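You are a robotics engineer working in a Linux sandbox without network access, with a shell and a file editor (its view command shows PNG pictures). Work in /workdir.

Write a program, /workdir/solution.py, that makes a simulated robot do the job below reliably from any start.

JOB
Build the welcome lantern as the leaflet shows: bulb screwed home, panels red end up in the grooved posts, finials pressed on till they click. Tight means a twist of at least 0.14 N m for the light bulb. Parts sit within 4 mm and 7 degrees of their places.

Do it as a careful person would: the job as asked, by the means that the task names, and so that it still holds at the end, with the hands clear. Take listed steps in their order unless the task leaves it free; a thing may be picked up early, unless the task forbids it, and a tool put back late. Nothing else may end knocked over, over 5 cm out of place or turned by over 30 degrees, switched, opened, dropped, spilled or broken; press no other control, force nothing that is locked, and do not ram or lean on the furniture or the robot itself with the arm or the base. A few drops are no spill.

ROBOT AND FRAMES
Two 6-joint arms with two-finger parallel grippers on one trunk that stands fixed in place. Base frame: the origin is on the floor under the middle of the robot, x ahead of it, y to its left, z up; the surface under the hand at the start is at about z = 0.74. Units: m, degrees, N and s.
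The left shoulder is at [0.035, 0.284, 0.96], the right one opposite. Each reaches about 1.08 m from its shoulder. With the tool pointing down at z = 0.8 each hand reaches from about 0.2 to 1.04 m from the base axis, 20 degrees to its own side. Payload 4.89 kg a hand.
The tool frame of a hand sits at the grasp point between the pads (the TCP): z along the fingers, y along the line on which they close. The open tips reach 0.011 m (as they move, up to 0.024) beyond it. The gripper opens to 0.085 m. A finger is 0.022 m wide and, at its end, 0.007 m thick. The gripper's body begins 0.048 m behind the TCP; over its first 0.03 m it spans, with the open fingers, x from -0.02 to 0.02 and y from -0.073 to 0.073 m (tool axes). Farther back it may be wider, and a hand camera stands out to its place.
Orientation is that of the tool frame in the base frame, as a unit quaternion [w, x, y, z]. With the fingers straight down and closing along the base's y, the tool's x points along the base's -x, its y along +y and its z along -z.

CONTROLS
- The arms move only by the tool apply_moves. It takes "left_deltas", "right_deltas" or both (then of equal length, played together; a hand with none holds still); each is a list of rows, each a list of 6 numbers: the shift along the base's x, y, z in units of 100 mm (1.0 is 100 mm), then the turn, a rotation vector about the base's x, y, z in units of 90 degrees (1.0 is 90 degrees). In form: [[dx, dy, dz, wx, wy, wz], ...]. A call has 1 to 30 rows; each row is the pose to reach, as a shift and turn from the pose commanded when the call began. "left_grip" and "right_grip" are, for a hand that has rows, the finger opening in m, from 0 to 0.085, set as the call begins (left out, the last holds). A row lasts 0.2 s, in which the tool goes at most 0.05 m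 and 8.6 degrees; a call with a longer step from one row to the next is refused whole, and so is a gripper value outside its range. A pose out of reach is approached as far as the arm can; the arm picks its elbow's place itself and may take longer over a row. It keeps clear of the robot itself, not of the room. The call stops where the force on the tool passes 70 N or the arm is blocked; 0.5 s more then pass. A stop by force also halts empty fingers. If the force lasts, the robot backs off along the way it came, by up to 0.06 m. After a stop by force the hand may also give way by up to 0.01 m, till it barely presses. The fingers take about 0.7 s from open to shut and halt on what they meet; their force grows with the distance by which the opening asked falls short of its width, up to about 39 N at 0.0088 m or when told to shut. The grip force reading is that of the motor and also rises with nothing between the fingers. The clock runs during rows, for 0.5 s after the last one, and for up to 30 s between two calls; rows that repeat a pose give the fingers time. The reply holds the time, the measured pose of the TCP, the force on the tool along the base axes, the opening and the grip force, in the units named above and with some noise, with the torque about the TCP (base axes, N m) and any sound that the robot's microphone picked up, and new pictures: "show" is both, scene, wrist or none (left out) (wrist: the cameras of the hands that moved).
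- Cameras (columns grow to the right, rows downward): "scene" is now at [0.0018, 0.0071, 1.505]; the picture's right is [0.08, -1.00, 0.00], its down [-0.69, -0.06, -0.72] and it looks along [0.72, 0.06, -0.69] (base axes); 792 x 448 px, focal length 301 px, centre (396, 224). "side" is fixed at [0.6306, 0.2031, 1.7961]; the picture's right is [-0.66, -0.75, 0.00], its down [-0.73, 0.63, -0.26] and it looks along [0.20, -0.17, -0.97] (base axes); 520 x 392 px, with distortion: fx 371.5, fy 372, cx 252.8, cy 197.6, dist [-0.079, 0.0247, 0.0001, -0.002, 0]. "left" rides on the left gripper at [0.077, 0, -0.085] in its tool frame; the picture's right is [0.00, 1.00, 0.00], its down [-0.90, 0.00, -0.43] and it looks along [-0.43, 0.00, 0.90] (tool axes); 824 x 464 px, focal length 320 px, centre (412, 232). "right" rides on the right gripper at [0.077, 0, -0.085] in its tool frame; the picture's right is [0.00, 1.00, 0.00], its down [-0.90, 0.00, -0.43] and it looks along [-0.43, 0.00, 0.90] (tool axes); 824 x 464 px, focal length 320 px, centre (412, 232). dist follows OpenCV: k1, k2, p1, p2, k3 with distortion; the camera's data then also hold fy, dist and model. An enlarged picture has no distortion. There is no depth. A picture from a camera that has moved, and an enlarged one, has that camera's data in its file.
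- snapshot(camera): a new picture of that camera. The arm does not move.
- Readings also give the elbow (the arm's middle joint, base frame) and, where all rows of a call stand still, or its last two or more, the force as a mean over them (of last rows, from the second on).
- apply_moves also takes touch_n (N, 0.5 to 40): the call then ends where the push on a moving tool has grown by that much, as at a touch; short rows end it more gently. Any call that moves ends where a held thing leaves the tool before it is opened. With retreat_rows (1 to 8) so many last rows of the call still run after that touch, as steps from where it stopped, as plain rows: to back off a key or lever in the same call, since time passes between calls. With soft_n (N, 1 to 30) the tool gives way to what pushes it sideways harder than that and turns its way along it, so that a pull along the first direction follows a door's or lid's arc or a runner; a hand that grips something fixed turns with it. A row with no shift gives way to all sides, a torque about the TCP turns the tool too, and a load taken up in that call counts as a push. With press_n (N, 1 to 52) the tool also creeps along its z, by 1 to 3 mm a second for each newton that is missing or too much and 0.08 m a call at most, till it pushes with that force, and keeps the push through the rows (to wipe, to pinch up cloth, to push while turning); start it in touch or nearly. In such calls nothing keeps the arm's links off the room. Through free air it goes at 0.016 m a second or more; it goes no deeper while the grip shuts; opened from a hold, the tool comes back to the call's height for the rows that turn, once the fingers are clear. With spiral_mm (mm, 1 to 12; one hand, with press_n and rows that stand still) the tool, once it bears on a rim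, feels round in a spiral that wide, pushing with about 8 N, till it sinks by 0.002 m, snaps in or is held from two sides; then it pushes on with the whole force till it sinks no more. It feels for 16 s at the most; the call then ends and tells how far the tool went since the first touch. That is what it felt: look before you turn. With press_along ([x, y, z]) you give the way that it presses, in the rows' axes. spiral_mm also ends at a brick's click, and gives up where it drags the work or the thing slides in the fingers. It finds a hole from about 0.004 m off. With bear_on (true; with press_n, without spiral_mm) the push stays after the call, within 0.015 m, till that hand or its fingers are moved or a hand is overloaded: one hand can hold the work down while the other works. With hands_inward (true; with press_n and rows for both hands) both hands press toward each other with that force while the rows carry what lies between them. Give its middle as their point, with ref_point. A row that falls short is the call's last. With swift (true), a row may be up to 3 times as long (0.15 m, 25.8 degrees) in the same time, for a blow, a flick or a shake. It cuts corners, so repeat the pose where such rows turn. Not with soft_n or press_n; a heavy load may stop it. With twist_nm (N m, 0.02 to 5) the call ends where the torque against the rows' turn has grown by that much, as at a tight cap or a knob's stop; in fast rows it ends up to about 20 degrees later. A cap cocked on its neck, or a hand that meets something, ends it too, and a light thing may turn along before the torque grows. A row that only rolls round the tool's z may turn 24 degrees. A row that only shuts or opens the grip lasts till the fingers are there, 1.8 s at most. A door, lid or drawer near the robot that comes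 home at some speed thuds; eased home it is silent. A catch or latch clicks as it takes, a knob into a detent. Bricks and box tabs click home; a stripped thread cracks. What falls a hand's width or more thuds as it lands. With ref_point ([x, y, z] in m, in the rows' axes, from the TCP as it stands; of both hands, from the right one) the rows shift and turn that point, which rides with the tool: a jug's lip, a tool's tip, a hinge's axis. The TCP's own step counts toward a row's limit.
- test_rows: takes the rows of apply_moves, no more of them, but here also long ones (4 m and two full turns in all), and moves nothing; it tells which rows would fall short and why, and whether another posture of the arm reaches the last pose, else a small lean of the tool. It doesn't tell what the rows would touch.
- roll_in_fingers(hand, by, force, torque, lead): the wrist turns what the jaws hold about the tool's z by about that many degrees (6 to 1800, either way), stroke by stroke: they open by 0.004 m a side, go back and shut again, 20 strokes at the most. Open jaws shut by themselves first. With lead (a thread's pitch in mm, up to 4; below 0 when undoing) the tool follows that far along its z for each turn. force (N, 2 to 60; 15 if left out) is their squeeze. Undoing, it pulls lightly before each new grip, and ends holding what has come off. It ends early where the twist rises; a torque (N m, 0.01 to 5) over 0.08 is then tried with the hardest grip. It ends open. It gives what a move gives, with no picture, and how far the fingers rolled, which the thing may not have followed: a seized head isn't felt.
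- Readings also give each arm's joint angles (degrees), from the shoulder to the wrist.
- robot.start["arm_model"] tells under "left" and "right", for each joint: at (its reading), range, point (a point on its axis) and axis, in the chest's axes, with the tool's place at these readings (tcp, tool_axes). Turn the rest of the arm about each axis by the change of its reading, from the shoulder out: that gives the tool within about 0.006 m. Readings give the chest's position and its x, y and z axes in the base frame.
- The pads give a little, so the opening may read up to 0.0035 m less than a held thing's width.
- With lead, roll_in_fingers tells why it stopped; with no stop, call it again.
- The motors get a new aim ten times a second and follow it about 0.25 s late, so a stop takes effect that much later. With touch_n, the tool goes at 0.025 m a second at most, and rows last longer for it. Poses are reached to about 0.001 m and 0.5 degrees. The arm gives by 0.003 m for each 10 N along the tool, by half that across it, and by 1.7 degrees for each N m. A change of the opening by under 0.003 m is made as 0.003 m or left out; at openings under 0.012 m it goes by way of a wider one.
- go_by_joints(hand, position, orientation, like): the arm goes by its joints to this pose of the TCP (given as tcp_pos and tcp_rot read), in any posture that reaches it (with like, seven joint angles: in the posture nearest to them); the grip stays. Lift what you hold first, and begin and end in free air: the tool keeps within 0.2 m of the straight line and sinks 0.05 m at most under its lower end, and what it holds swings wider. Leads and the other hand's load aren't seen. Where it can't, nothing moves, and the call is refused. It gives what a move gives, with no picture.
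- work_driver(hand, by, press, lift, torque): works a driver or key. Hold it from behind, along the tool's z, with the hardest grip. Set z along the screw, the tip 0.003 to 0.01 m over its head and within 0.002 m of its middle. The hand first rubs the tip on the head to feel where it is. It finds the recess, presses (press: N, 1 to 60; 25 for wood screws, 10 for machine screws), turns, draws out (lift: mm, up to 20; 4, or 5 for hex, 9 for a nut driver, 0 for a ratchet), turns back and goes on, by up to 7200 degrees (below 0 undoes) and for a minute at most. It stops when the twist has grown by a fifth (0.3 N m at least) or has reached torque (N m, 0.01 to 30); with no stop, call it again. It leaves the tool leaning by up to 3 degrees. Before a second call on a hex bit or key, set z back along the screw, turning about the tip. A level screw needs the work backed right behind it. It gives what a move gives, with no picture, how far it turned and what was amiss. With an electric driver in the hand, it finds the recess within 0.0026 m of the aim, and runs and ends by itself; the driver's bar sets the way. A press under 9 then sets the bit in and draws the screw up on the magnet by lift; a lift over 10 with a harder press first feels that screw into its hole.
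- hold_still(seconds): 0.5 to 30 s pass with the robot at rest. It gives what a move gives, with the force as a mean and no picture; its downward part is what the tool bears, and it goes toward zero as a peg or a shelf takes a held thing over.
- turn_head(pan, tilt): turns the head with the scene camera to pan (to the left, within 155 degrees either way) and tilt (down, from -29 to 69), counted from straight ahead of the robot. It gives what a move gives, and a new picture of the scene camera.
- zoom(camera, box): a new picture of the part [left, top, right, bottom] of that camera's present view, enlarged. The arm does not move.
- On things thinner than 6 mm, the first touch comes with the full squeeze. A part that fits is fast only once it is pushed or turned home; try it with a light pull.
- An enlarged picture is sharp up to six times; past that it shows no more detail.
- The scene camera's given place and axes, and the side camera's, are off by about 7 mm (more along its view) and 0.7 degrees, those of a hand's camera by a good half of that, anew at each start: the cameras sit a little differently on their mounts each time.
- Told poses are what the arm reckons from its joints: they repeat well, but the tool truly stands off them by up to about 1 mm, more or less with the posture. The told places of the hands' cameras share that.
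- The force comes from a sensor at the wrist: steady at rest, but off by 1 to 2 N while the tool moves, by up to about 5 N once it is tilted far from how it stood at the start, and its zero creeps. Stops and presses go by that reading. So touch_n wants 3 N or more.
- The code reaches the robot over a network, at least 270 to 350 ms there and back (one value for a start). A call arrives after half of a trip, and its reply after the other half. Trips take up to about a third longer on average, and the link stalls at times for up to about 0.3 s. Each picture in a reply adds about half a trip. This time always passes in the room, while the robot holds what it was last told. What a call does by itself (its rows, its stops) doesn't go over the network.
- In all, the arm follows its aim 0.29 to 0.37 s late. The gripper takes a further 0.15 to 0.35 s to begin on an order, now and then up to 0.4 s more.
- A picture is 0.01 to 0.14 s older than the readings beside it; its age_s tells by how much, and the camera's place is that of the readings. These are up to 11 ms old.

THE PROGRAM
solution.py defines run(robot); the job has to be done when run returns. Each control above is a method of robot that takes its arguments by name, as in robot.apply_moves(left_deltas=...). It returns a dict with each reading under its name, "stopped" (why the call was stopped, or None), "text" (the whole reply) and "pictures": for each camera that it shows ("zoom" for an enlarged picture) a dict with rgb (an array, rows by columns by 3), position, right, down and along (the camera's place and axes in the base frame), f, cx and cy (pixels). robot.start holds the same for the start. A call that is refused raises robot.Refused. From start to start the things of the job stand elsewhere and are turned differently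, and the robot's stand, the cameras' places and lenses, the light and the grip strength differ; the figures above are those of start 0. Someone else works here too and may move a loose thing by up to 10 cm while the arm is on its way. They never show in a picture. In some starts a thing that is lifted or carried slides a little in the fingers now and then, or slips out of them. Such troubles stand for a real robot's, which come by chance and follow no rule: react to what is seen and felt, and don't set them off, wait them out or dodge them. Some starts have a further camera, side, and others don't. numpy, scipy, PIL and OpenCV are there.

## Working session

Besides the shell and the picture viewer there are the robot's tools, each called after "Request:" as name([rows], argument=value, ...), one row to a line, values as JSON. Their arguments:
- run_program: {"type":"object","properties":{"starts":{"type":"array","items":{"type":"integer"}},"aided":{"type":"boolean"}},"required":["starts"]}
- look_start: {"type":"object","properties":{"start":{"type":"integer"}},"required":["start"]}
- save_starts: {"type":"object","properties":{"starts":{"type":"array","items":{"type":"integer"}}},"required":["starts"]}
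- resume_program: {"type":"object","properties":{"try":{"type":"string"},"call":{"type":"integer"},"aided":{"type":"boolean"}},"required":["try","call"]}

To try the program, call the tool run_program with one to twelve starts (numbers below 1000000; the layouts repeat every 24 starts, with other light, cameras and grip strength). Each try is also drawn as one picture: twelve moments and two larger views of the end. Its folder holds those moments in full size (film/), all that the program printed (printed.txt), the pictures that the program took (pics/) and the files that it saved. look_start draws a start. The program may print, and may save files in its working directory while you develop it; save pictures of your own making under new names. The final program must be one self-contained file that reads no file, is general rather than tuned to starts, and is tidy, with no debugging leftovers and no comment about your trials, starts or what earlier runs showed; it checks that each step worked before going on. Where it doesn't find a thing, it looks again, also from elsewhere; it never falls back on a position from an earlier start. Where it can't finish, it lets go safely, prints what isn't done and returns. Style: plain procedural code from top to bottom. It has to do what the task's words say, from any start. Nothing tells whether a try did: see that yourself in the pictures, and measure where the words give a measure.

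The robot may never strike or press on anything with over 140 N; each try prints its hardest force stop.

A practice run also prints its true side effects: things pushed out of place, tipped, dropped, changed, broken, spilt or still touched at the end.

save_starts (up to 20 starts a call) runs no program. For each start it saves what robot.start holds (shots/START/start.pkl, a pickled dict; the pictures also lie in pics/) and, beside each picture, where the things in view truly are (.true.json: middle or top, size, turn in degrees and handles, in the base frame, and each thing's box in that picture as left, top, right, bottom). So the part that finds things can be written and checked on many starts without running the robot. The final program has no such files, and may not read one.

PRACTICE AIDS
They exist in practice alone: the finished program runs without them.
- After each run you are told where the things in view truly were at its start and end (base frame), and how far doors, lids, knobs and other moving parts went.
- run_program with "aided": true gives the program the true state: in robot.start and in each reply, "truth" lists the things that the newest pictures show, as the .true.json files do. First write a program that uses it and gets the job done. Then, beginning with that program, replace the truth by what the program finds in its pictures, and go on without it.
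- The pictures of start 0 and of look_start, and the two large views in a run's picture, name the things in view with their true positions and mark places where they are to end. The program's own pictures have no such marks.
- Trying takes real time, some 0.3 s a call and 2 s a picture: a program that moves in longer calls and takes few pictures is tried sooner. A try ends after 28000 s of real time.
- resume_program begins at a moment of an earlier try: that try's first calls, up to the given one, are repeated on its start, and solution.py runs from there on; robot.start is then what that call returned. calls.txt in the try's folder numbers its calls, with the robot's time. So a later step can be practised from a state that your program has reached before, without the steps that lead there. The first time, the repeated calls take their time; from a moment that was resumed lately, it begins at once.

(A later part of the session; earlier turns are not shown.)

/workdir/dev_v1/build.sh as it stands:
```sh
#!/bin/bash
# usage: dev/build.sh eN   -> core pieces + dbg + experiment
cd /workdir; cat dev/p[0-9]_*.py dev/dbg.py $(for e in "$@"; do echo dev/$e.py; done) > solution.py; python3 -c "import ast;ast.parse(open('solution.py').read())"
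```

```bash
cd /workdir; ls dev; wc -l dev/p*.py; cat dev/build.sh dev/ed.py dev/par.sh
```

```text
build.sh
dbg.py
e1.py
e10.py
e11.py
e12.py
e2.py
e3.py
e4.py
e5.py
e6.py
e7.py
e8.py
e9.py
ecommon.py
ed.py
fit0.py
k0l.npy
k0r.npy
layouts.pkl
lib0.py
m1.py
m2.py
m3.py
m4.py
m5.py
mklay.py
off.py
p1_core.py
p2_vision.py
p3_looking.py
p4_finding.py
p5_handling.py
p7_job.py
par.sh
sim.py
t1.py
t10.py
t11.py
t12.py
t2.py
t3.py
t4.py
t5.py
t6.py
t7.py
t8.py
t9.py
  388 dev/p1_core.py
  335 dev/p2_vision.py
  264 dev/p3_looking.py
  266 dev/p4_finding.py
  301 dev/p5_handling.py
  201 dev/p7_job.py
 1755 total
#!/bin/bash
# usage: dev/build.sh [eN ...]  -> pieces + dbg + experiments;  dev/build.sh final -> pieces without the lines marked #D
cd /workdir
if [ "$1" = final ]; then cat dev/p[0-9]_*.py | grep -v '#D$' > solution.py
else cat dev/p[0-9]_*.py dev/dbg.py $(for e in "$@"; do echo dev/$e.py; done) > solution.py; fi
python3 -c "import ast;ast.parse(open('solution.py').read())"
def sub(f,a,b,n=1):
    f=f if '/' in f else __import__('glob').glob(f'/workdir/dev/{f}_*.py')[0]
    s=open(f).read(); assert s.count(a)>=1,(f,a); open(f,'w').write(s.replace(a,b,n))
def redef(f,name,text):
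    """replace a top-level function (or append it after another one when name is 'after X')"""
    import re
    f=__import__('glob').glob(f'/workdir/dev/{f}_*.py')[0]; s=open(f).read()
    after=name.startswith('after '); name=name.split()[-1]
    m=re.search(r'^def '+name+r'\(.*?(?=\n\n\n|\Z)',s,re.S|re.M); assert m,name
    new=(m.group(0).rstrip('\n')+'\n\n\n' if after else '')+text.strip('\n')
    rest=s[m.end():]
    if not text.strip(): rest=rest[3:]
    open(f,'w').write(s[:m.start()]+new+(rest or '\n'))
#!/bin/bash
# usage: dev/par.sh script.py args...  (splits args over two processes)
s=$1; shift; a=(); b=(); i=0
for x in "$@"; do if (( i % 2 )); then b+=($x); else a+=($x); fi; i=$((i+1)); done
export OMP_NUM_THREADS=1
python3 $s "${a[@]}" > /tmp/a.txt 2>&1 & python3 $s "${b[@]}" > /tmp/b.txt 2>&1; wait; cat /tmp/a.txt /tmp/b.txt
```

```bash
cd /workdir; cat dev/p1_core.py
```

```text
"""Builds the welcome lantern: ring, bulb, posts, panels, top frame, finials.

Poses are 4 x 4 matrices in the base frame; lengths are in metres, angles in degrees.
"""
import contextlib
import itertools

import cv2
import numpy as np
from scipy.optimize import least_squares
from scipy.spatial.transform import Rotation

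TABLE = 0.74
X, Y, Z = np.eye(3)
SIDE = {"left": 1, "right": -1}
OTHER = {"left": "right", "right": "left"}

# Arm: upper arm, forearm, sideways offset of the wrist, wrist link, wrist to TCP.
UPPER_ARM, FOREARM, WRIST_OFFSET, WRIST_LINK, TOOL = 0.425, 0.392, 0.134, 0.1, 0.242
ARM_SPAN = 0.808

# What is known at the moment: the robot, its newest readings, the things and what the hands hold.
now = {}
things = {}
mounted = {}
held = {}
# What went wrong before: (name, pose) where a part was not found, and tool poses at which a grip failed.
doubted = []
bad_grips = []


class Trouble(Exception):
    """A step did not work out."""


class InTheWay(Trouble):
    """The robot held an arm back from the other one."""


# ---------------------------------------------------------------- poses

def unit(v):
    return v / (np.linalg.norm(v, axis=-1, keepdims=True) + 1e-12)


def shift(x=0.0, y=0.0, z=0.0):
    T = np.eye(4)
    T[:3, 3] = x, y, z
    return T


def turn(axis, degrees=1.0):
    T = np.eye(4)
    T[:3, :3] = Rotation.from_rotvec(np.asarray(axis, float) * degrees, degrees=True).as_matrix()
    return T


def at(point, T):
    """The orientation of T, put at this point."""
    T = T.copy()
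    T[..., :3, 3] = point
    return T


def apply(T, points):
    return np.asarray(points, float) @ T[:3, :3].T + T[:3, 3]


def placed(poses, points):
    return points @ poses[:, :3, :3].transpose(0, 2, 1) + poses[:, None, :3, 3]


def difference(A, B):
    """Shift and rotation vector (degrees) that lead from pose A to pose B."""
    return B[:3, 3] - A[:3, 3], Rotation.from_matrix(B[:3, :3] @ A[:3, :3].T).as_rotvec(degrees=True)


def apart(A, B):
    return tuple(np.linalg.norm(v) for v in difference(A, B))


def heading(v):
    return np.degrees(np.arctan2(v[1], v[0]))


def lean(T):
    """Angle between the z axis of T and the upright."""
    return np.degrees(np.arccos(np.clip(T[..., 2, 2], -1, 1)))


def wrap(angle, period=360):
    return (angle + period / 2) % period - period / 2


DOWN = turn(Y, 180)
inv = np.linalg.inv


def pointing(yaw=0.0, tilt=0.0):
    """Fingers down, then leaning by tilt toward the heading yaw; with tilt > 0 the camera is on the low side."""
    return turn(Z, yaw) @ turn(Y, -tilt) @ DOWN


# ---------------------------------------------------------------- arm model

def shoulder(hand):
    return np.array([0.06, 0.42 * SIDE[hand], 0.96])


def posture(hand, T):
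    """Arm postures for tool poses: pan, reach and height of the forearm's end, dip, swing and roll of the wrist."""
    T = np.reshape(T, (-1, 4, 4))
    wrist = T[:, :3, 3] - TOOL * T[:, :3, 2] - shoulder(hand)
    radius = np.maximum(np.hypot(wrist[:, 0], wrist[:, 1]), WRIST_OFFSET)
    pan = np.arctan2(wrist[:, 1], wrist[:, 0]) + SIDE[hand] * np.arcsin(WRIST_OFFSET / radius)
    M = Rotation.from_euler("z", -pan[:, None]).as_matrix() @ T[:, :3, :3] @ DOWN[:3, :3]
    dip = np.arctan2(M[:, 0, 2], M[:, 2, 2])
    swing = np.arcsin(np.clip(-M[:, 1, 2], -1, 1))
    roll = np.arctan2(M[:, 1, 0], M[:, 1, 1])
    reach = np.sqrt(radius ** 2 - WRIST_OFFSET ** 2) - WRIST_LINK * np.cos(dip)
    return np.stack([pan, reach, wrist[:, 2] + WRIST_LINK * np.sin(dip), dip, swing, roll], 1)


def within_reach(Q, span=ARM_SPAN):
    stretch = np.hypot(Q[:, 1], Q[:, 2])
    dip, swing, roll = np.degrees(Q[:, 3:]).T
    return (stretch < span) & (Q[:, 1] > 0.2) & (dip > -100) & (dip < 70) & (abs(swing) < 66) & (abs(roll) < 168)


def arm_links(hand, Q):
    """Tool poses for postures, and points along the forearm and the wrist."""
    pan, reach, height, dip = Q[:, 0:1], Q[:, 1:2], Q[:, 2:3], Q[:, 3:4]
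    out = np.cos(pan) * X + np.sin(pan) * Y
    inward = SIDE[hand] * (np.sin(pan) * X - np.cos(pan) * Y)
    stretch = np.minimum(np.hypot(reach, height), UPPER_ARM + FOREARM)
    raised = np.arctan2(height, reach) + np.arccos(
        np.clip((stretch ** 2 + UPPER_ARM ** 2 - FOREARM ** 2) / (2 * stretch * UPPER_ARM), -1, 1))
    elbow = shoulder(hand) + UPPER_ARM * (np.cos(raised) * out + np.sin(raised) * Z)
    end = shoulder(hand) + reach * out + height * Z
    bend = end + WRIST_OFFSET * inward
    wrist = bend + WRIST_LINK * (np.cos(dip) * out - np.sin(dip) * Z)
    T = np.tile(np.eye(4), (len(Q), 1, 1))
    T[:, :3, :3] = (Rotation.from_euler("z", pan) * Rotation.from_euler("YXZ", Q[:, 3:])).as_matrix() @ DOWN[:3, :3]
    T[:, :3, 3] = wrist + TOOL * T[:, :3, 2]
    points = [elbow + (end - elbow) * k for k in (0.2, 0.4, 0.6, 0.8, 1)]
    return T, np.stack(points + [(end + bend) / 2, bend, 1.2 * bend - 0.2 * wrist, wrist], 1)


def fingertip(width):
    """How far the fingers reach beyond the TCP at this opening."""
    return np.sqrt(0.0575 ** 2 - (width / 2 - 0.0055) ** 2) - 0.033


def gripper_balls(width):
    """The gripper and its camera as balls (x, y, z, radius) in the tool frame."""
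    tip, y = fingertip(width), width / 2
    half = [(0.0075, y + 0.0035, tip - d, 0.0035) for d in (0.006, 0.013, 0.02, 0.027, 0.034)]
    half += [(0.003, y + 0.0035, tip - 0.0035, 0.0035), (0.01, y + 0.001, tip - 0.001, 0.0014),
             (0.01, y + 0.006, tip - 0.001, 0.0014), (0.002, y + 0.007, tip - 0.018, 0.006),
             (0.002, y + 0.008, tip - 0.03, 0.007), (0.007, y + 0.008, tip - 0.044, 0.012),
             (0.006, y + 0.023, tip - 0.051, 0.009), (0.004, y / 2 + 0.037, -0.055, 0.014),
             (0.002, y / 4 + 0.043, -0.075, 0.018), (0, 0.015, -0.068, 0.02)]
    balls = [(a * x, b * y, z, r) for x, y, z, r in half for a in (-1, 1) for b in (-1, 1)]
    balls += [(0, 0, z, 0.042) for z in (-0.108, -0.14, -0.17, -0.2)] + [(0, 0, -0.26, 0.05)]
    return np.array(balls + [(0.081, 0, -0.095, 0.027), (0.058, 0, -0.12, 0.02)])


# ---------------------------------------------------------------- the things' bulk

# Boxes (middle, half size) in each kind's own frame. Origins: base and frame, middle of the top face;
# ring and finial, middle of the underside; bulb, middle of the globe; post and panel, middle of the top
# of the body; racks and leaflet, on the table. The z axis is the one that points up in the lantern.
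BULK = {
    "base": [((0, 0, -0.015), (0.075, 0.075, 0.015)), ((0, 0, 0.013), (0.0145, 0.0145, 0.013))],
    "ring": [((0, 0, 0.007), (0.024, 0.024, 0.007))],
    "bulb": [((0, 0, 0), (0.019, 0.019, 0.02)), ((0, 0, -0.035), (0.01, 0.01, 0.015))],
    "post": [((0, 0, -0.065), (0.01, 0.01, 0.065)), ((0, 0, -0.137), (0.007, 0.007, 0.008)),
             ((0, 0, 0.009), (0.0036, 0.0036, 0.009))],
    "panel": [((0, 0, -0.064), (0.049, 0.002, 0.064))],
    "frame": [((0, 0, -0.004), (0.075, 0.075, 0.004))],
    "finial": [((0, 0, 0.012), (0.0085, 0.0085, 0.012))],
    "post rack": [((0, 0, 0.011), (0.035, 0.125, 0.011))],
    "panel rack": [((0, 0, 0.01), (0.06, 0.1, 0.01))],
    "spacer": [((0, 0, 0.006), (0.07, 0.07, 0.006))],
    "leaflet": [((0.1, 0, 0.15), (0.1, 0.21, 0.15))],
}


WIDTH = {"base": 0.029, "ring": 0.052, "bulb": 0.041, "post": 0.02, "panel": 0.004, "frame": 0.033, "finial": 0.0185}


def kind_of(name):
    return name.rstrip("0123456789 ")


def bulk_balls(name, T):
    """Points on a thing's boxes as small balls, placed by T."""
    points = []
    for middle, half in BULK[kind_of(name)]:
        steps = [np.linspace(-h, h, int(h / 0.012) + 2) for h in half]
        points += [np.add(middle, p) for p in itertools.product(*steps)]
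    return np.c_[apply(T, points), np.zeros(len(points))]


def distance_to(points, name, T):
    local = (points - T[:3, 3]) @ T[:3, :3]
    beyond = [abs(local - middle) - half for middle, half in BULK[kind_of(name)]]
    return np.min([np.linalg.norm(np.maximum(b, 0), axis=-1) + np.minimum(b.max(-1), 0) for b in beyond], 0)


def distance_to_things(points, ignore=()):
    """Distance of each point from the nearest thing that is not ignored."""
    gap = np.full(points.shape[:-1], 1.0)
    for name, T in things.items():
        if name not in ignore:
            gap = np.minimum(gap, distance_to(points, name, T))
    return gap


def inland(points):
    """How far points are behind the table's front edge."""
    return apply(inv(now["table"]), points)[..., 0]


def distance_to_table(points):
    return np.maximum(points[..., 2] - TABLE, -inland(points))


def parked(hand):
    return at((0.42, 0.58 * SIDE[hand], 1.1), pointing())


def arm_balls(hand, T, width=0.085):
    """The whole arm as balls in the base frame, with its tool at T."""
    balls, links = gripper_balls(width), arm_links(hand, posture(hand, T))[1][0]
    return np.vstack([np.c_[apply(T, balls[:, :3]), balls[:, 3]], np.c_[links, np.full(len(links), 0.06)]])


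def clearance(hand, Q, width, ignore=(), load=None, grazing=False, other=None):
    """For each posture, the room left round the arm, the gripper and the load (balls in the tool frame).

    With grazing, fingers and load may come close to the table. The other arm counts where it is now, or with
    its tool at the pose given.
    """
    T, links = arm_links(hand, Q)
    balls = gripper_balls(width) if load is None else np.vstack([gripper_balls(width), load])
    centres = np.concatenate([placed(T, balls[:, :3]), links], 1)
    radii = np.r_[balls[:, 3], np.full(links.shape[1], 0.07)]
    stout = radii > 0.011
    room = np.minimum(distance_to_things(centres, ignore) - radii,
                      (distance_to_table(centres) - radii) * np.where(grazing & ~stout, 6, 1)).min(1)
    arm = arm_balls(OTHER[hand], tool(OTHER[hand]) if other is None else other)
    arm = arm[arm[:, 3] > 0.011]
    between = np.linalg.norm(centres[:, stout, None] - arm[:, :3], axis=-1) - radii[stout, None] - arm[:, 3]
    return np.minimum(room, between.min((1, 2)) - 0.05)


# ---------------------------------------------------------------- moving

def call(control, **arguments):
    """Uses one of the robot's controls and keeps its readings."""
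    try:
        reply = getattr(now["robot"], control)(**arguments)
    except now["robot"].Refused as refusal:
        raise Trouble(f"{control} was refused: {refusal}") from refusal
    now.update(reply)
    now["clicked"] = now.get("clicked") or any(word in reply["text"] for word in ("heard: snap", "heard: click"))
    if 'heard' in reply['text'] or reply['stopped'] and 'as much as was asked' not in reply['stopped']: log('      >', control, now['t'], reply['stopped'], [l for l in reply['text'].split('\n') if 'heard' in l]) #D
    if 'out of reach' in reply['text']: log(fmt(tool('left') @ DOWN), fmt(tool('right') @ DOWN), '      >', [l[:200] for l in reply['text'].split('\n') if 'out of reach' in l]) #D
    return reply


def tool(hand):
    w, x, y, z = now[hand + "_tcp_rot"]
    T = shift(*now[hand + "_tcp_pos"])
    T[:3, :3] = Rotation.from_quat([x, y, z, w]).as_matrix()
    return T


def opening(hand):
    return float(now[hand + "_width"])


def force(hand):
    return np.array(now[hand + "_force"], float)


def play(hand, poses, grip=None, **options):
    """Runs through these poses, one a row. Returns why the robot stopped early, or None."""
    for first in range(0, len(poses), 30):
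        start = tool(hand)
        steps = [difference(start, T) for T in poses[first:first + 30]]
        arguments = {hand + "_deltas": [[float(v) for v in np.r_[d * 10, w / 90]] for d, w in steps]}
        if grip is not None and first == 0:
            arguments[hand + "_grip"] = float(grip)
        stopped = call("apply_moves", **arguments, **options)["stopped"]
        if hand in held and ("left the tool" in (stopped or "") or opening(hand) < WIDTH[kind_of(held[hand][0])] / 2):
            log('SLIP', held[hand][0], 'at', fmt(tool(hand) @ held[hand][1]), 'after', round(now['t'] - now['t grip'], 1), 's') #D
            raise Trouble(f"the {kind_of(held.pop(hand)[0])} slipped out of the fingers")
        if "would meet the other arm" in now["text"]:
            raise InTheWay("the arms are in each other's way")
        if stopped:
            return stopped
    return None


def straight(hand, goal, step=0.02, rest=1, grip=None, **options):
    """A straight move with rows of at most that length, then some rows of rest."""
    start = tool(hand)
    d, w = difference(start, goal)
    n = int(max(np.linalg.norm(d) / step, np.linalg.norm(w) / 6)) + 1
    poses = [at(start[:3, 3] + d * k / n, turn(w, k / n) @ start) for k in range(1, n + 1)]
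    return play(hand, poses + [goal] * rest, grip, **options)


def settle(hand, goal):
    """Takes up what the arm still lacks of a pose in free air."""
    for _ in range(3):
        distance, angle = apart(tool(hand), goal)
        if distance < 0.0003 and angle < 0.15:
            return
        straight(hand, goal)


def set_grip(hand, width):
    play(hand, [tool(hand)] * 4, width)


def route(hand, goal, width):
    """Postures along a free way to the goal: straight if it can be, else raised, drawn in or stepping aside."""
    first, last = posture(hand, tool(hand))[0], posture(hand, goal)[0]
    load = bulk_balls(*held[hand]) if hand in held else None
    ends = clearance(hand, np.array([first, last]), width, load=load)

    def via(q, rise, back):
        height = min(q[2] + rise, 0.6)
        return np.r_[q[0], min(max(q[1] - back, 0.25), np.sqrt(ARM_SPAN ** 2 - height ** 2)), height, q[3:]]

    def aside(q):
        Q = np.array([via(q + np.eye(6)[0] * pan, 0.01, back) for pan in (0, -0.04, 0.04) for back in (0, -0.03, 0.03)])
        return Q[clearance(hand, Q, width, load=load, grazing=True).argmax()]

    rises = (0, 0.04, 0.09, 0.15, 0.23, 0.32)
    ways = sorted(itertools.product(rises, rises, (0, 0.12)), key=sum)
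    best = (-1.0, None)
    for (a, b), (up, over, back) in itertools.product([(first, last), (aside(first), aside(last))], ways):
        corners = [first, a, via(a, up, 0), via(a, up, back), via(b, over, back), via(b, over, 0), b, last]
        Q = np.vstack([np.linspace(p, q, int(np.max(abs(q - p) * [70, 100, 100, 25, 25, 15])) + 2)[1:]
                       for p, q in zip(corners, corners[1:])])
        path = arm_links(hand, Q)[0][:, :3, 3]
        if back and hand in held and inland(path).min() < min(inland(path[[0, -1]]).min(), 0.08):
            continue
        wanted = np.minimum(ends[0] + 0.3 * np.linalg.norm(path - tool(hand)[:3, 3], axis=1),
                            ends[1] + 0.3 * np.linalg.norm(path - goal[:3, 3], axis=1))
        room = clearance(hand, Q, width, load=load)
        spare = (room - np.minimum(wanted - 0.003, 0.03)).min()
        if spare >= 0:
            return Q
        if spare > best[0] and room.min() > min(0.008, ends.min() - 0.001):
            best = (spare, Q)
    if best[1] is None:
        raise Trouble("no free way for the " + hand + " hand")
    return best[1]


def travel(hand, goal, grip=None, step=0.036):
    """Takes the hand through free air to a pose."""
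    if not within_reach(posture(hand, goal), ARM_SPAN + 0.005)[0]:
        raise Trouble("a pose is out of reach")
    poses = np.concatenate([[tool(hand)], arm_links(hand, route(hand, goal, max(opening(hand), grip or 0)))[0]])
    pieces = [difference(A, B) for A, B in zip(poses, poses[1:])]
    clock = np.cumsum([0] + [max(np.linalg.norm(d) / step, np.linalg.norm(w) / 7.5, 1e-6) for d, w in pieces])
    ease = [0.3, 0.9] if clock[-1] > 2 else []
    times = np.linspace(sum(ease[1:]), clock[-1] - sum(ease[1:]), int(clock[-1] - 2 * sum(ease[1:])) + 2)[1:]
    rows = []
    for t in ease + list(times) + [clock[-1] - e for e in ease[:1]]:
        k = min(np.searchsorted(clock, t, side="right"), len(pieces)) - 1
        part = (t - clock[k]) / (clock[k + 1] - clock[k])
        rows.append(at(poses[k][:3, 3] + pieces[k][0] * part, turn(pieces[k][1], part) @ poses[k]))
    stopped = play(hand, rows + [goal] * 2, grip)
    distance, angle = apart(tool(hand), goal)
    if stopped or distance > 0.008 or angle > 3:
        raise Trouble(f"the {hand} hand did not arrive: {stopped}")


def park(hand):
    if apart(tool(hand), parked(hand))[0] > 0.02:
        travel(hand, parked(hand))
```

```bash
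cd /workdir; cat dev/p2_vision.py
```

```text
# ---------------------------------------------------------------- the parts' shapes

def circle(radius, z, x=0.0, y=0.0, n=24):
    angles = np.arange(n) * 2 * np.pi / n
    return np.c_[x + radius * np.cos(angles), y + radius * np.sin(angles), np.full(n, z)]


def oblong(a, b, z, x=0.0, y=0.0):
    return np.array([(x + a, y + b, z), (x - a, y + b, z), (x - a, y - b, z), (x + a, y - b, z)])


def grooved(z):
    corners = [(-10, -10), (10, -10), (10, -3), (5, -3), (5, 3), (10, 3),
               (10, 10), (3, 10), (3, 5), (-3, 5), (-3, 10), (-10, 10)]
    return np.array([(x, y, z) for x, y in corners])


def lathe(profile):
    return [circle(radius, z) for z, radius in profile]


def shape(solids, rims=()):
    """Faces and edges of solids (stacks of outlines, bottom first) and of flat rims, all given in mm.

    An edge is its two ends and the normals of the two faces that meet in it.
    """
    faces, normals, edges = [], [], []
    for outlines in solids:
        V = np.array([outlines[0] * Z] + list(outlines) + [outlines[-1] * Z]) / 1000
        W = np.roll(V, -1, 1)
        N = unit(np.cross(W[1:] - V[:-1], V[1:] - W[:-1]))
        N[0], N[-1] = -Z, Z
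        faces.append(np.stack([V[:-1], W[:-1], W[1:], V[1:]], 2).reshape(-1, 4, 3))
        normals.append(N.reshape(-1, 3))
        edges.append(np.stack([V[1:-1], W[1:-1], N[:-1], N[1:]], 2).reshape(-1, 4, 3))
        edges.append(np.stack([V[1:-2], V[2:-1], np.roll(N, 1, 1)[1:-1], N[1:-1]], 2).reshape(-1, 4, 3))
    for outline, normal in rims:
        n = np.tile(normal, (len(outline), 1))
        edges.append(np.stack([outline / 1000, np.roll(outline, -1, 0) / 1000, n, 0 * n], 1))
    return {"faces": np.vstack(faces), "normals": np.vstack(normals), "edges": np.vstack(edges)}


CORNERS = [(55, 55), (-55, 55), (-55, -55), (55, -55)]
GLOBE = [(20.5 * np.sin(a), 20.5 * np.cos(a)) for a in np.radians(np.arange(-30, 90, 14))]
SHAPES = {
    "base": shape([[oblong(75, 75, -30), oblong(75, 75, 0)], lathe([(0, 14.5), (26, 14.5)])],
                  [(oblong(7.25, 7.25, 0, x, y), Z) for x, y in CORNERS]),
    "ring": shape([lathe([(0, 26), (14, 26)])], [(circle(15.5, 14), Z)]),
    "bulb": shape([lathe([(-49.5, 4), (-47, 6.7), (-33.5, 6.9)]),
                   lathe([(-33.5, 10.3), (-25.5, 11.7), (-11.2, 18)] + GLOBE)]),
    "post": shape([[oblong(7, 7, -144), oblong(7, 7, -130)], [grooved(-130), grooved(0)],
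                   lathe([(0, 3.6), (16, 3.6), (17.5, 2.4)])]),
    "panel": shape([[oblong(49, 2, -128), oblong(49, 2, 0)]],
                   [(oblong(41.7, half, 2 * side, 0, z)[:, [0, 2, 1]], side * Y)
                    for z, half in ((-26.1, 18.8), (-84.2, 36.8)) for side in (-1, 1)]),
    "pin": shape([lathe([(-8, 3.6), (8, 3.6), (9.5, 2.4)])]),
    "frame": shape([[oblong(75, 75, -8), oblong(75, 75, 0)]],
                   [(oblong(42, 42, 0), Z)] + [(circle(4.7, 0, x, y, 8), Z) for x, y in CORNERS]),
    "finial": shape([lathe([(0, 8.4), (11, 8.4), (14.2, 9.35), (20, 8.45), (25.1, 1.9)])]),
    "post rack": shape([[oblong(35, 125, 0), oblong(35, 125, 22)]]),
    "panel rack": shape([[oblong(60, 100, 0), oblong(60, 100, 20)]]),
    "spacer": shape([[oblong(70, 70, 0), oblong(70, 70, 1)]]),
    "leaflet": shape([[oblong(0.5, 210, 2), oblong(0.5, 210, 302)]]),
}
BARE_BASE = SHAPES["base"]


def place_base(B):
    """Notes where the base stands. Its shape takes in what is mounted: all faces, and edges of posts and frame."""
    things["base"] = B
    things.update({name: B @ T for name, (_, T) in mounted.items()})
    parts = [(kind_of(name), SHAPES[kind_of(name)], T) for name, (_, T) in mounted.items()]
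    edges = [np.concatenate([apply(T, part["edges"][:, :2]), part["edges"][:, 2:] @ T[:3, :3].T], 1)
             for kind, part, T in parts if kind in ("post", "frame")]
    SHAPES["base"] = {"faces": np.vstack([BARE_BASE["faces"]] + [apply(T, part["faces"]) for _, part, T in parts]),
                      "normals": np.vstack([BARE_BASE["normals"]] + [part["normals"] @ T[:3, :3].T for _, part, T in parts]),
                      "edges": np.vstack([BARE_BASE["edges"]] + edges)}


# ---------------------------------------------------------------- pictures

HAND_CAMERA = at((0.077, 0, -0.085), turn(Y, -25.47) @ turn(Z, 90))
mount_error = {hand: np.eye(4) for hand in SIDE}


def scenery():
    """The things that may hide others. Mounted parts count as one with the base."""
    loose = {name: T for name, T in things.items() if name not in mounted}
    return dict(loose, **{name: tool(hand) @ grip for hand, (name, grip) in held.items()})


def camera_at(hand, T, width=0.085):
    """The hand's camera with the tool at T, and all that may get in its way."""
    own = gripper_balls(width)[:-7]
    other = arm_balls(OTHER[hand], tool(OTHER[hand]), opening(OTHER[hand]))
    return {"hand": hand, "tool": T, "told": T @ HAND_CAMERA, "pose": T @ HAND_CAMERA @ mount_error[hand],
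            "f": 320.4, "centre": np.array([412.0, 232.0]), "size": np.array([824, 464]),
            "robot": np.vstack([np.c_[apply(T, own[:, :3]), own[:, 3]], other]), "around": scenery()}


def view_of(hand, picture):
    told = shift(*picture["position"])
    told[:3, :3] = Rotation.from_matrix(np.array([picture["right"], picture["down"], picture["along"]]).T).as_matrix()
    rgb = np.asarray(picture["rgb"], np.float32)
    return dict(camera_at(hand, tool(hand), opening(hand)), told=told, pose=told @ mount_error[hand], f=picture["f"],
                centre=np.array([picture["cx"], picture["cy"]], float), size=np.array(rgb.shape[1::-1]),
                rgb=rgb, tone=np.sqrt(cv2.GaussianBlur(rgb, (0, 0), 0.8)))


def project(view, points):
    local = (points - view["pose"][:3, 3]) @ view["pose"][:3, :3]
    return view["centre"] + view["f"] * local[..., :2] / np.maximum(local[..., 2:], 0.01)


def onto_level(view, pixels, z):
    """Where the rays through these pixels meet the level z."""
    pixels = np.asarray(pixels, float)
    rays = np.concatenate([(pixels - view["centre"]) / view["f"], np.ones(pixels.shape[:-1] + (1,))], -1)
    rays = rays @ view["pose"][:3, :3].T
    return view["pose"][:3, 3] + rays * (z - view["pose"][2, 3]) / np.minimum(rays[..., 2:], -0.05)


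def take_picture(hand, points=None, margin=0.012):
    """A picture of the hand's camera: whole, or enlarged to these points and a margin round them."""
    if points is None:
        return view_of(hand, call("snapshot", camera=hand)["pictures"][hand])
    camera = camera_at(hand, tool(hand))
    size, margin = camera["size"], max(margin, 0.052 - np.ptp(points, axis=0).max() / 2)
    pixels = project(camera, np.vstack([points + margin * d for d in np.vstack([np.eye(3), -np.eye(3)])]))
    low, high = np.clip(pixels.min(0), 0, size), np.clip(pixels.max(0), 0, size)
    half = size / 2 * np.clip(((high - low) / size).max(), 1 / 5, 0.98)
    middle = np.clip((low + high) / 2, half, size - half)
    box = [float(v) for v in np.r_[middle - half, middle + half]]
    return view_of(hand, call("zoom", camera=hand, box=box)["pictures"]["zoom"])


def sample(image, pixels, border=cv2.BORDER_REPLICATE):
    pixels = (np.clip(pixels, -100, 2000) - 0.5).astype(np.float32)
    return cv2.remap(image, pixels, None, cv2.INTER_LINEAR, borderMode=border)


def behind_robot(view, points):
    eye = view["pose"][:3, 3]
    centres = view["robot"][:, :3] - eye
    along = unit(points - eye) @ centres.T
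    near = (centres ** 2).sum(1) - along ** 2 < (view["robot"][:, 3] + 0.0008) ** 2
    return (near & (along > 0) & (along < np.linalg.norm(points - eye, axis=1)[:, None])).any(1)


def behind_part(view, points, name, T):
    model = SHAPES[kind_of(name)]
    faces, normals = apply(T, model["faces"]), model["normals"] @ T[:3, :3].T
    front = ((view["pose"][:3, 3] - faces[:, 0]) * normals).sum(1) > 0
    faces, normals = faces[front], normals[front]
    corners = project(view, faces)
    sides = np.roll(corners, -1, 1) - corners
    offsets = project(view, points)[:, None, None] - corners
    inside = (sides[..., 0] * offsets[..., 1] - sides[..., 1] * offsets[..., 0] <= 0).all(2)
    return (inside & (points @ normals.T - (faces[:, 0] * normals).sum(1) < -0.0008)).any(1)


def hidden(view, points, name=None, T=None):
    """Which points lie behind the gripper, the known things, or the named part at T."""
    behind = behind_robot(view, points)
    eye = view["pose"][:3, 3]
    rays = unit(points - eye)
    for other, U in dict(view["around"], **({name: T} if name else {})).items():
        if kind_of(other) in SHAPES:
            vertices = SHAPES[kind_of(other)]["edges"][:, 0]
            centre = (vertices.max(0) + vertices.min(0)) / 2
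            near = np.linalg.norm(np.cross(apply(U, centre) - eye, rays), axis=1)
            near = ~behind & (near < np.linalg.norm(vertices - centre, axis=1).max())
            if near.any():
                behind[near] = behind_part(view, points[near], other, U)
    return behind


def outline(view, name, T, count=2400, most=240):
    """Points on the part's visible edges and the edges' directions, in the part's own frame.

    So many points are spread over all of the outline; of those in the picture, no more than most are looked at.
    """
    a, b, n1, n2 = SHAPES[kind_of(name)]["edges"].transpose(1, 0, 2)
    eye = apply(inv(T), view["pose"][:3, 3]) - (a + b) / 2
    front1, front2 = (eye * n1).sum(1) > 0, (eye * n2).sum(1) > 0
    crease = ((n1 * n2).sum(1) < 0.3) & (kind_of(name) not in ("finial", "bulb"))
    shown = (front1 != front2) | (crease & front1)
    a, b = a[shown], b[shown]
    ends = np.cumsum(np.linalg.norm(project(view, apply(T, a)) - project(view, apply(T, b)), axis=1) ** 0.8 + 1e-6)
    marks = (np.arange(count) + 0.5) / count * ends[-1]
    k = np.searchsorted(ends, marks)
    part = (ends[k] - marks) / np.diff(ends, prepend=0)[k]
    points = a[k] + (b - a)[k] * (0.04 + 0.92 * part[:, None])
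    pixels = project(view, apply(T, points))
    seen = np.flatnonzero(((pixels > 3) & (pixels < view["size"] - 3)).all(1))
    seen = seen[::len(seen) // (most * (3 if name == "base" and mounted else 1) + 1) + 1]
    seen = seen[~hidden(view, apply(T, points[seen]), name, T)]
    return points[seen], unit(b - a)[k[seen]]


def across(view, T, points, directions):
    """Pixels of outline points and the picture's directions across the outline there."""
    pixels = project(view, apply(T, points))
    along = unit(project(view, apply(T, points + 1e-4 * directions)) - pixels)
    return pixels, along[:, ::-1] * [-1, 1]


# ---------------------------------------------------------------- fitting shapes to pictures

def contrast_gain(name):
    """The factor that makes a clear edge of this part rise by about 1 a pixel."""
    return {"bulb": 8, "finial": 4}.get(kind_of(name), 3)


def nearest_edges(image, pixels, normals, radius):
    """The strongest edge across the outline near each pixel, and its strength."""
    steps = np.arange(-radius - 1, radius + 2)
    line = pixels[:, None] + normals[:, None] * steps[:, None]
    along = (normals[:, ::-1] * [-1, 1])[:, None]
    profile = sum(sample(image, line + along * k) for k in (-3, -1.5, 0, 1.5, 3)) / 5
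    slope = np.linalg.norm(np.gradient(profile, axis=1), axis=2)
    peaks = (slope[:, 1:-1] >= slope[:, :-2]) & (slope[:, 1:-1] >= slope[:, 2:])
    k = np.argmax(peaks * (np.sqrt(slope) * np.exp(-0.5 * (steps / radius) ** 2))[:, 1:-1], 1) + 1
    rows = np.arange(len(k))
    before, peak, after = slope[rows, k - 1], slope[rows, k], slope[rows, k + 1]
    offset = steps[k] + np.clip(0.5 * (before - after) / np.minimum(before - 2 * peak + after, -1e-6), -1, 1)
    return pixels + normals * offset[:, None], peak * peaks.any(1)


def nudge(values):
    return at(values[:3], turn(values[3:6]))


def adjust(names, views, posed, spread, radii):
    """Finds the values that lay the outlines of the named parts on the edges in the pictures.

    posed(values) gives poses by name, and the views, for these values; spread tells how far each may stray.
    Returns the values and, for each part, the share of its outline that lies on an edge.
    """
    spread = np.array(spread, float)
    free = np.diag(spread)[spread > 0]
    x, shares = np.zeros(len(free)), dict.fromkeys(names, 0.0)
    for radius in radii:
        poses, cameras = posed(x @ free)
        found = []
        for (k, camera), name in itertools.product(enumerate(cameras), names):
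            points, directions = outline(dict(camera, around=dict(camera["around"], **poses)), name, poses[name])
            if len(points) > 10:
                pixels, normals = across(camera, poses[name], points, directions)
                edges, strength = nearest_edges(views[k]["tone"], pixels, normals, radius)
                found.append((k, name, points, normals, edges, strength * contrast_gain(name)))
        if not found:
            return x @ free, dict.fromkeys(names, 0.0)
        clear = np.clip(np.concatenate([f[5] for f in found]) * 2.5 - 0.5, 0, 1)

        def misses(x):
            poses, cameras = posed(x @ free)
            return np.concatenate([((project(cameras[k], apply(poses[name], points)) - edges) * normals).sum(1)
                                   for k, name, points, normals, edges, _ in found])

        for _ in range(3):
            e = misses(x)
            J = np.stack([(misses(x + d) - e) / 1e-4 for d in 1e-4 * np.eye(len(x))], 1)
            weights = clear / (1 + (e / max(0.6, radius / 4)) ** 2) ** 1.5
            x = x - np.linalg.solve(J.T @ (J * weights[:, None]) + 4 * np.eye(len(x)), J.T @ (weights * e) + 4 * x)
        on_edge, owners = clear * np.exp(-0.5 * (misses(x) / 1.3) ** 2), np.concatenate([[f[1]] * len(f[2]) for f in found])
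        shares = {name: on_edge[owners == name].sum() / ((owners == name).sum() + 5) for name in names}
    return x @ free, shares


def refine(name, T, views, axes, spread, radii=(7, 4, 3, 3)):
    """Fits a part's pose, which may shift along and turn about the given axes by about spread.

    The arm stands a little off in each posture, so all views but the last may shift too.
    """
    F = at(T[:3, 3], axes)
    rest = inv(F) @ T

    def posed(values):
        offsets = np.r_[values[6:], 0, 0, 0].reshape(-1, 3)
        return {name: F @ nudge(values) @ rest}, [dict(view, pose=shift(*d) @ view["pose"]) for view, d in zip(views, offsets)]

    values, shares = adjust([name], views, posed, list(spread) + [0.0004] * 3 * (len(views) - 1), radii)
    return posed(values)[0][name], shares[name]


def edge_maps(view, name):
    """For eight directions, at a third of the picture's size, how clearly an edge runs across them."""
    key = ("edge maps", contrast_gain(name))
    if key not in view:
        image = cv2.GaussianBlur(view["tone"] * contrast_gain(name), (0, 0), 1.0)
        gy, gx = np.gradient(image, axis=(0, 1))
        xx, xy, yy = [cv2.GaussianBlur(p.sum(2), (0, 0), 1.8)[1::3, 1::3] for p in (gx * gx, gx * gy, gy * gy)]
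        angles = 2 * np.pi * np.arange(8)[:, None, None] / 8
        aligned = ((xx - yy) * np.cos(angles) + 2 * xy * np.sin(angles)) / (xx + yy + 0.03)
        view[key] = (np.maximum(aligned, 0) ** 2 * np.tanh(2.5 * np.sqrt(xx + yy))).astype(np.float32)
    return view[key]


def slide_to_match(name, T, views, plane, span):
    """Slides the part's outline over the pictures, by up to span along two directions; returns the best pose."""
    sights = []
    for view in views:
        points, directions = outline(view, name, T, most=130)
        if len(points) > 12:
            pixels, normals = across(view, T, points, directions)
            motion = np.stack([(project(view, apply(T, points) + 1e-3 * d) - pixels) * 1e3 for d in plane], 2)
            sights.append((edge_maps(view, name), pixels, normals, motion))
    if not sights:
        return T, 0.0
    speeds = np.max([np.linalg.norm(sight[3], axis=1).mean(0) for sight in sights], 0)
    counts = np.clip(span * speeds / 3, 1, 22).astype(int)
    shifts = np.stack(np.meshgrid(*[np.linspace(-span, span, 2 * n + 1) for n in counts])).reshape(2, -1)
    scores = []
    for maps, pixels, normals, motion in sights:
        u, v = ((pixels[..., None] + motion @ shifts) / 3).astype(int).transpose(1, 0, 2)
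        inside = (u >= 0) & (u < maps.shape[2]) & (v >= 0) & (v < maps.shape[1])
        bins = np.round(np.arctan2(normals[:, 1], normals[:, 0]) / np.pi * 8).astype(int) % 8
        scores.append(maps[bins[:, None], v * inside, u * inside] * inside)
    scores = np.vstack(scores).mean(0)
    return shift(*(shifts[:, scores.argmax()] @ plane)) @ T, scores.max()


def likely_poses(name, guesses, views, plane, span, count):
    """The first of the guessed poses as it is, and those that match the pictures best when slid."""
    matches = sorted((slide_to_match(name, T, views, np.array(plane), span) for T in guesses), key=lambda m: -m[1])
    return [guesses[0]] + [T for T, _ in matches[:count]]


def best_fit(name, guesses, views, axes, spread, plane, span, count=3):
    """Of several guessed poses, the one that fits the pictures best, refined; and how well it fits."""
    starts = likely_poses(name, guesses, views, plane, span, count)
    return max((refine(name, T, views, axes, spread) for T in starts), key=lambda fit: fit[1])
```

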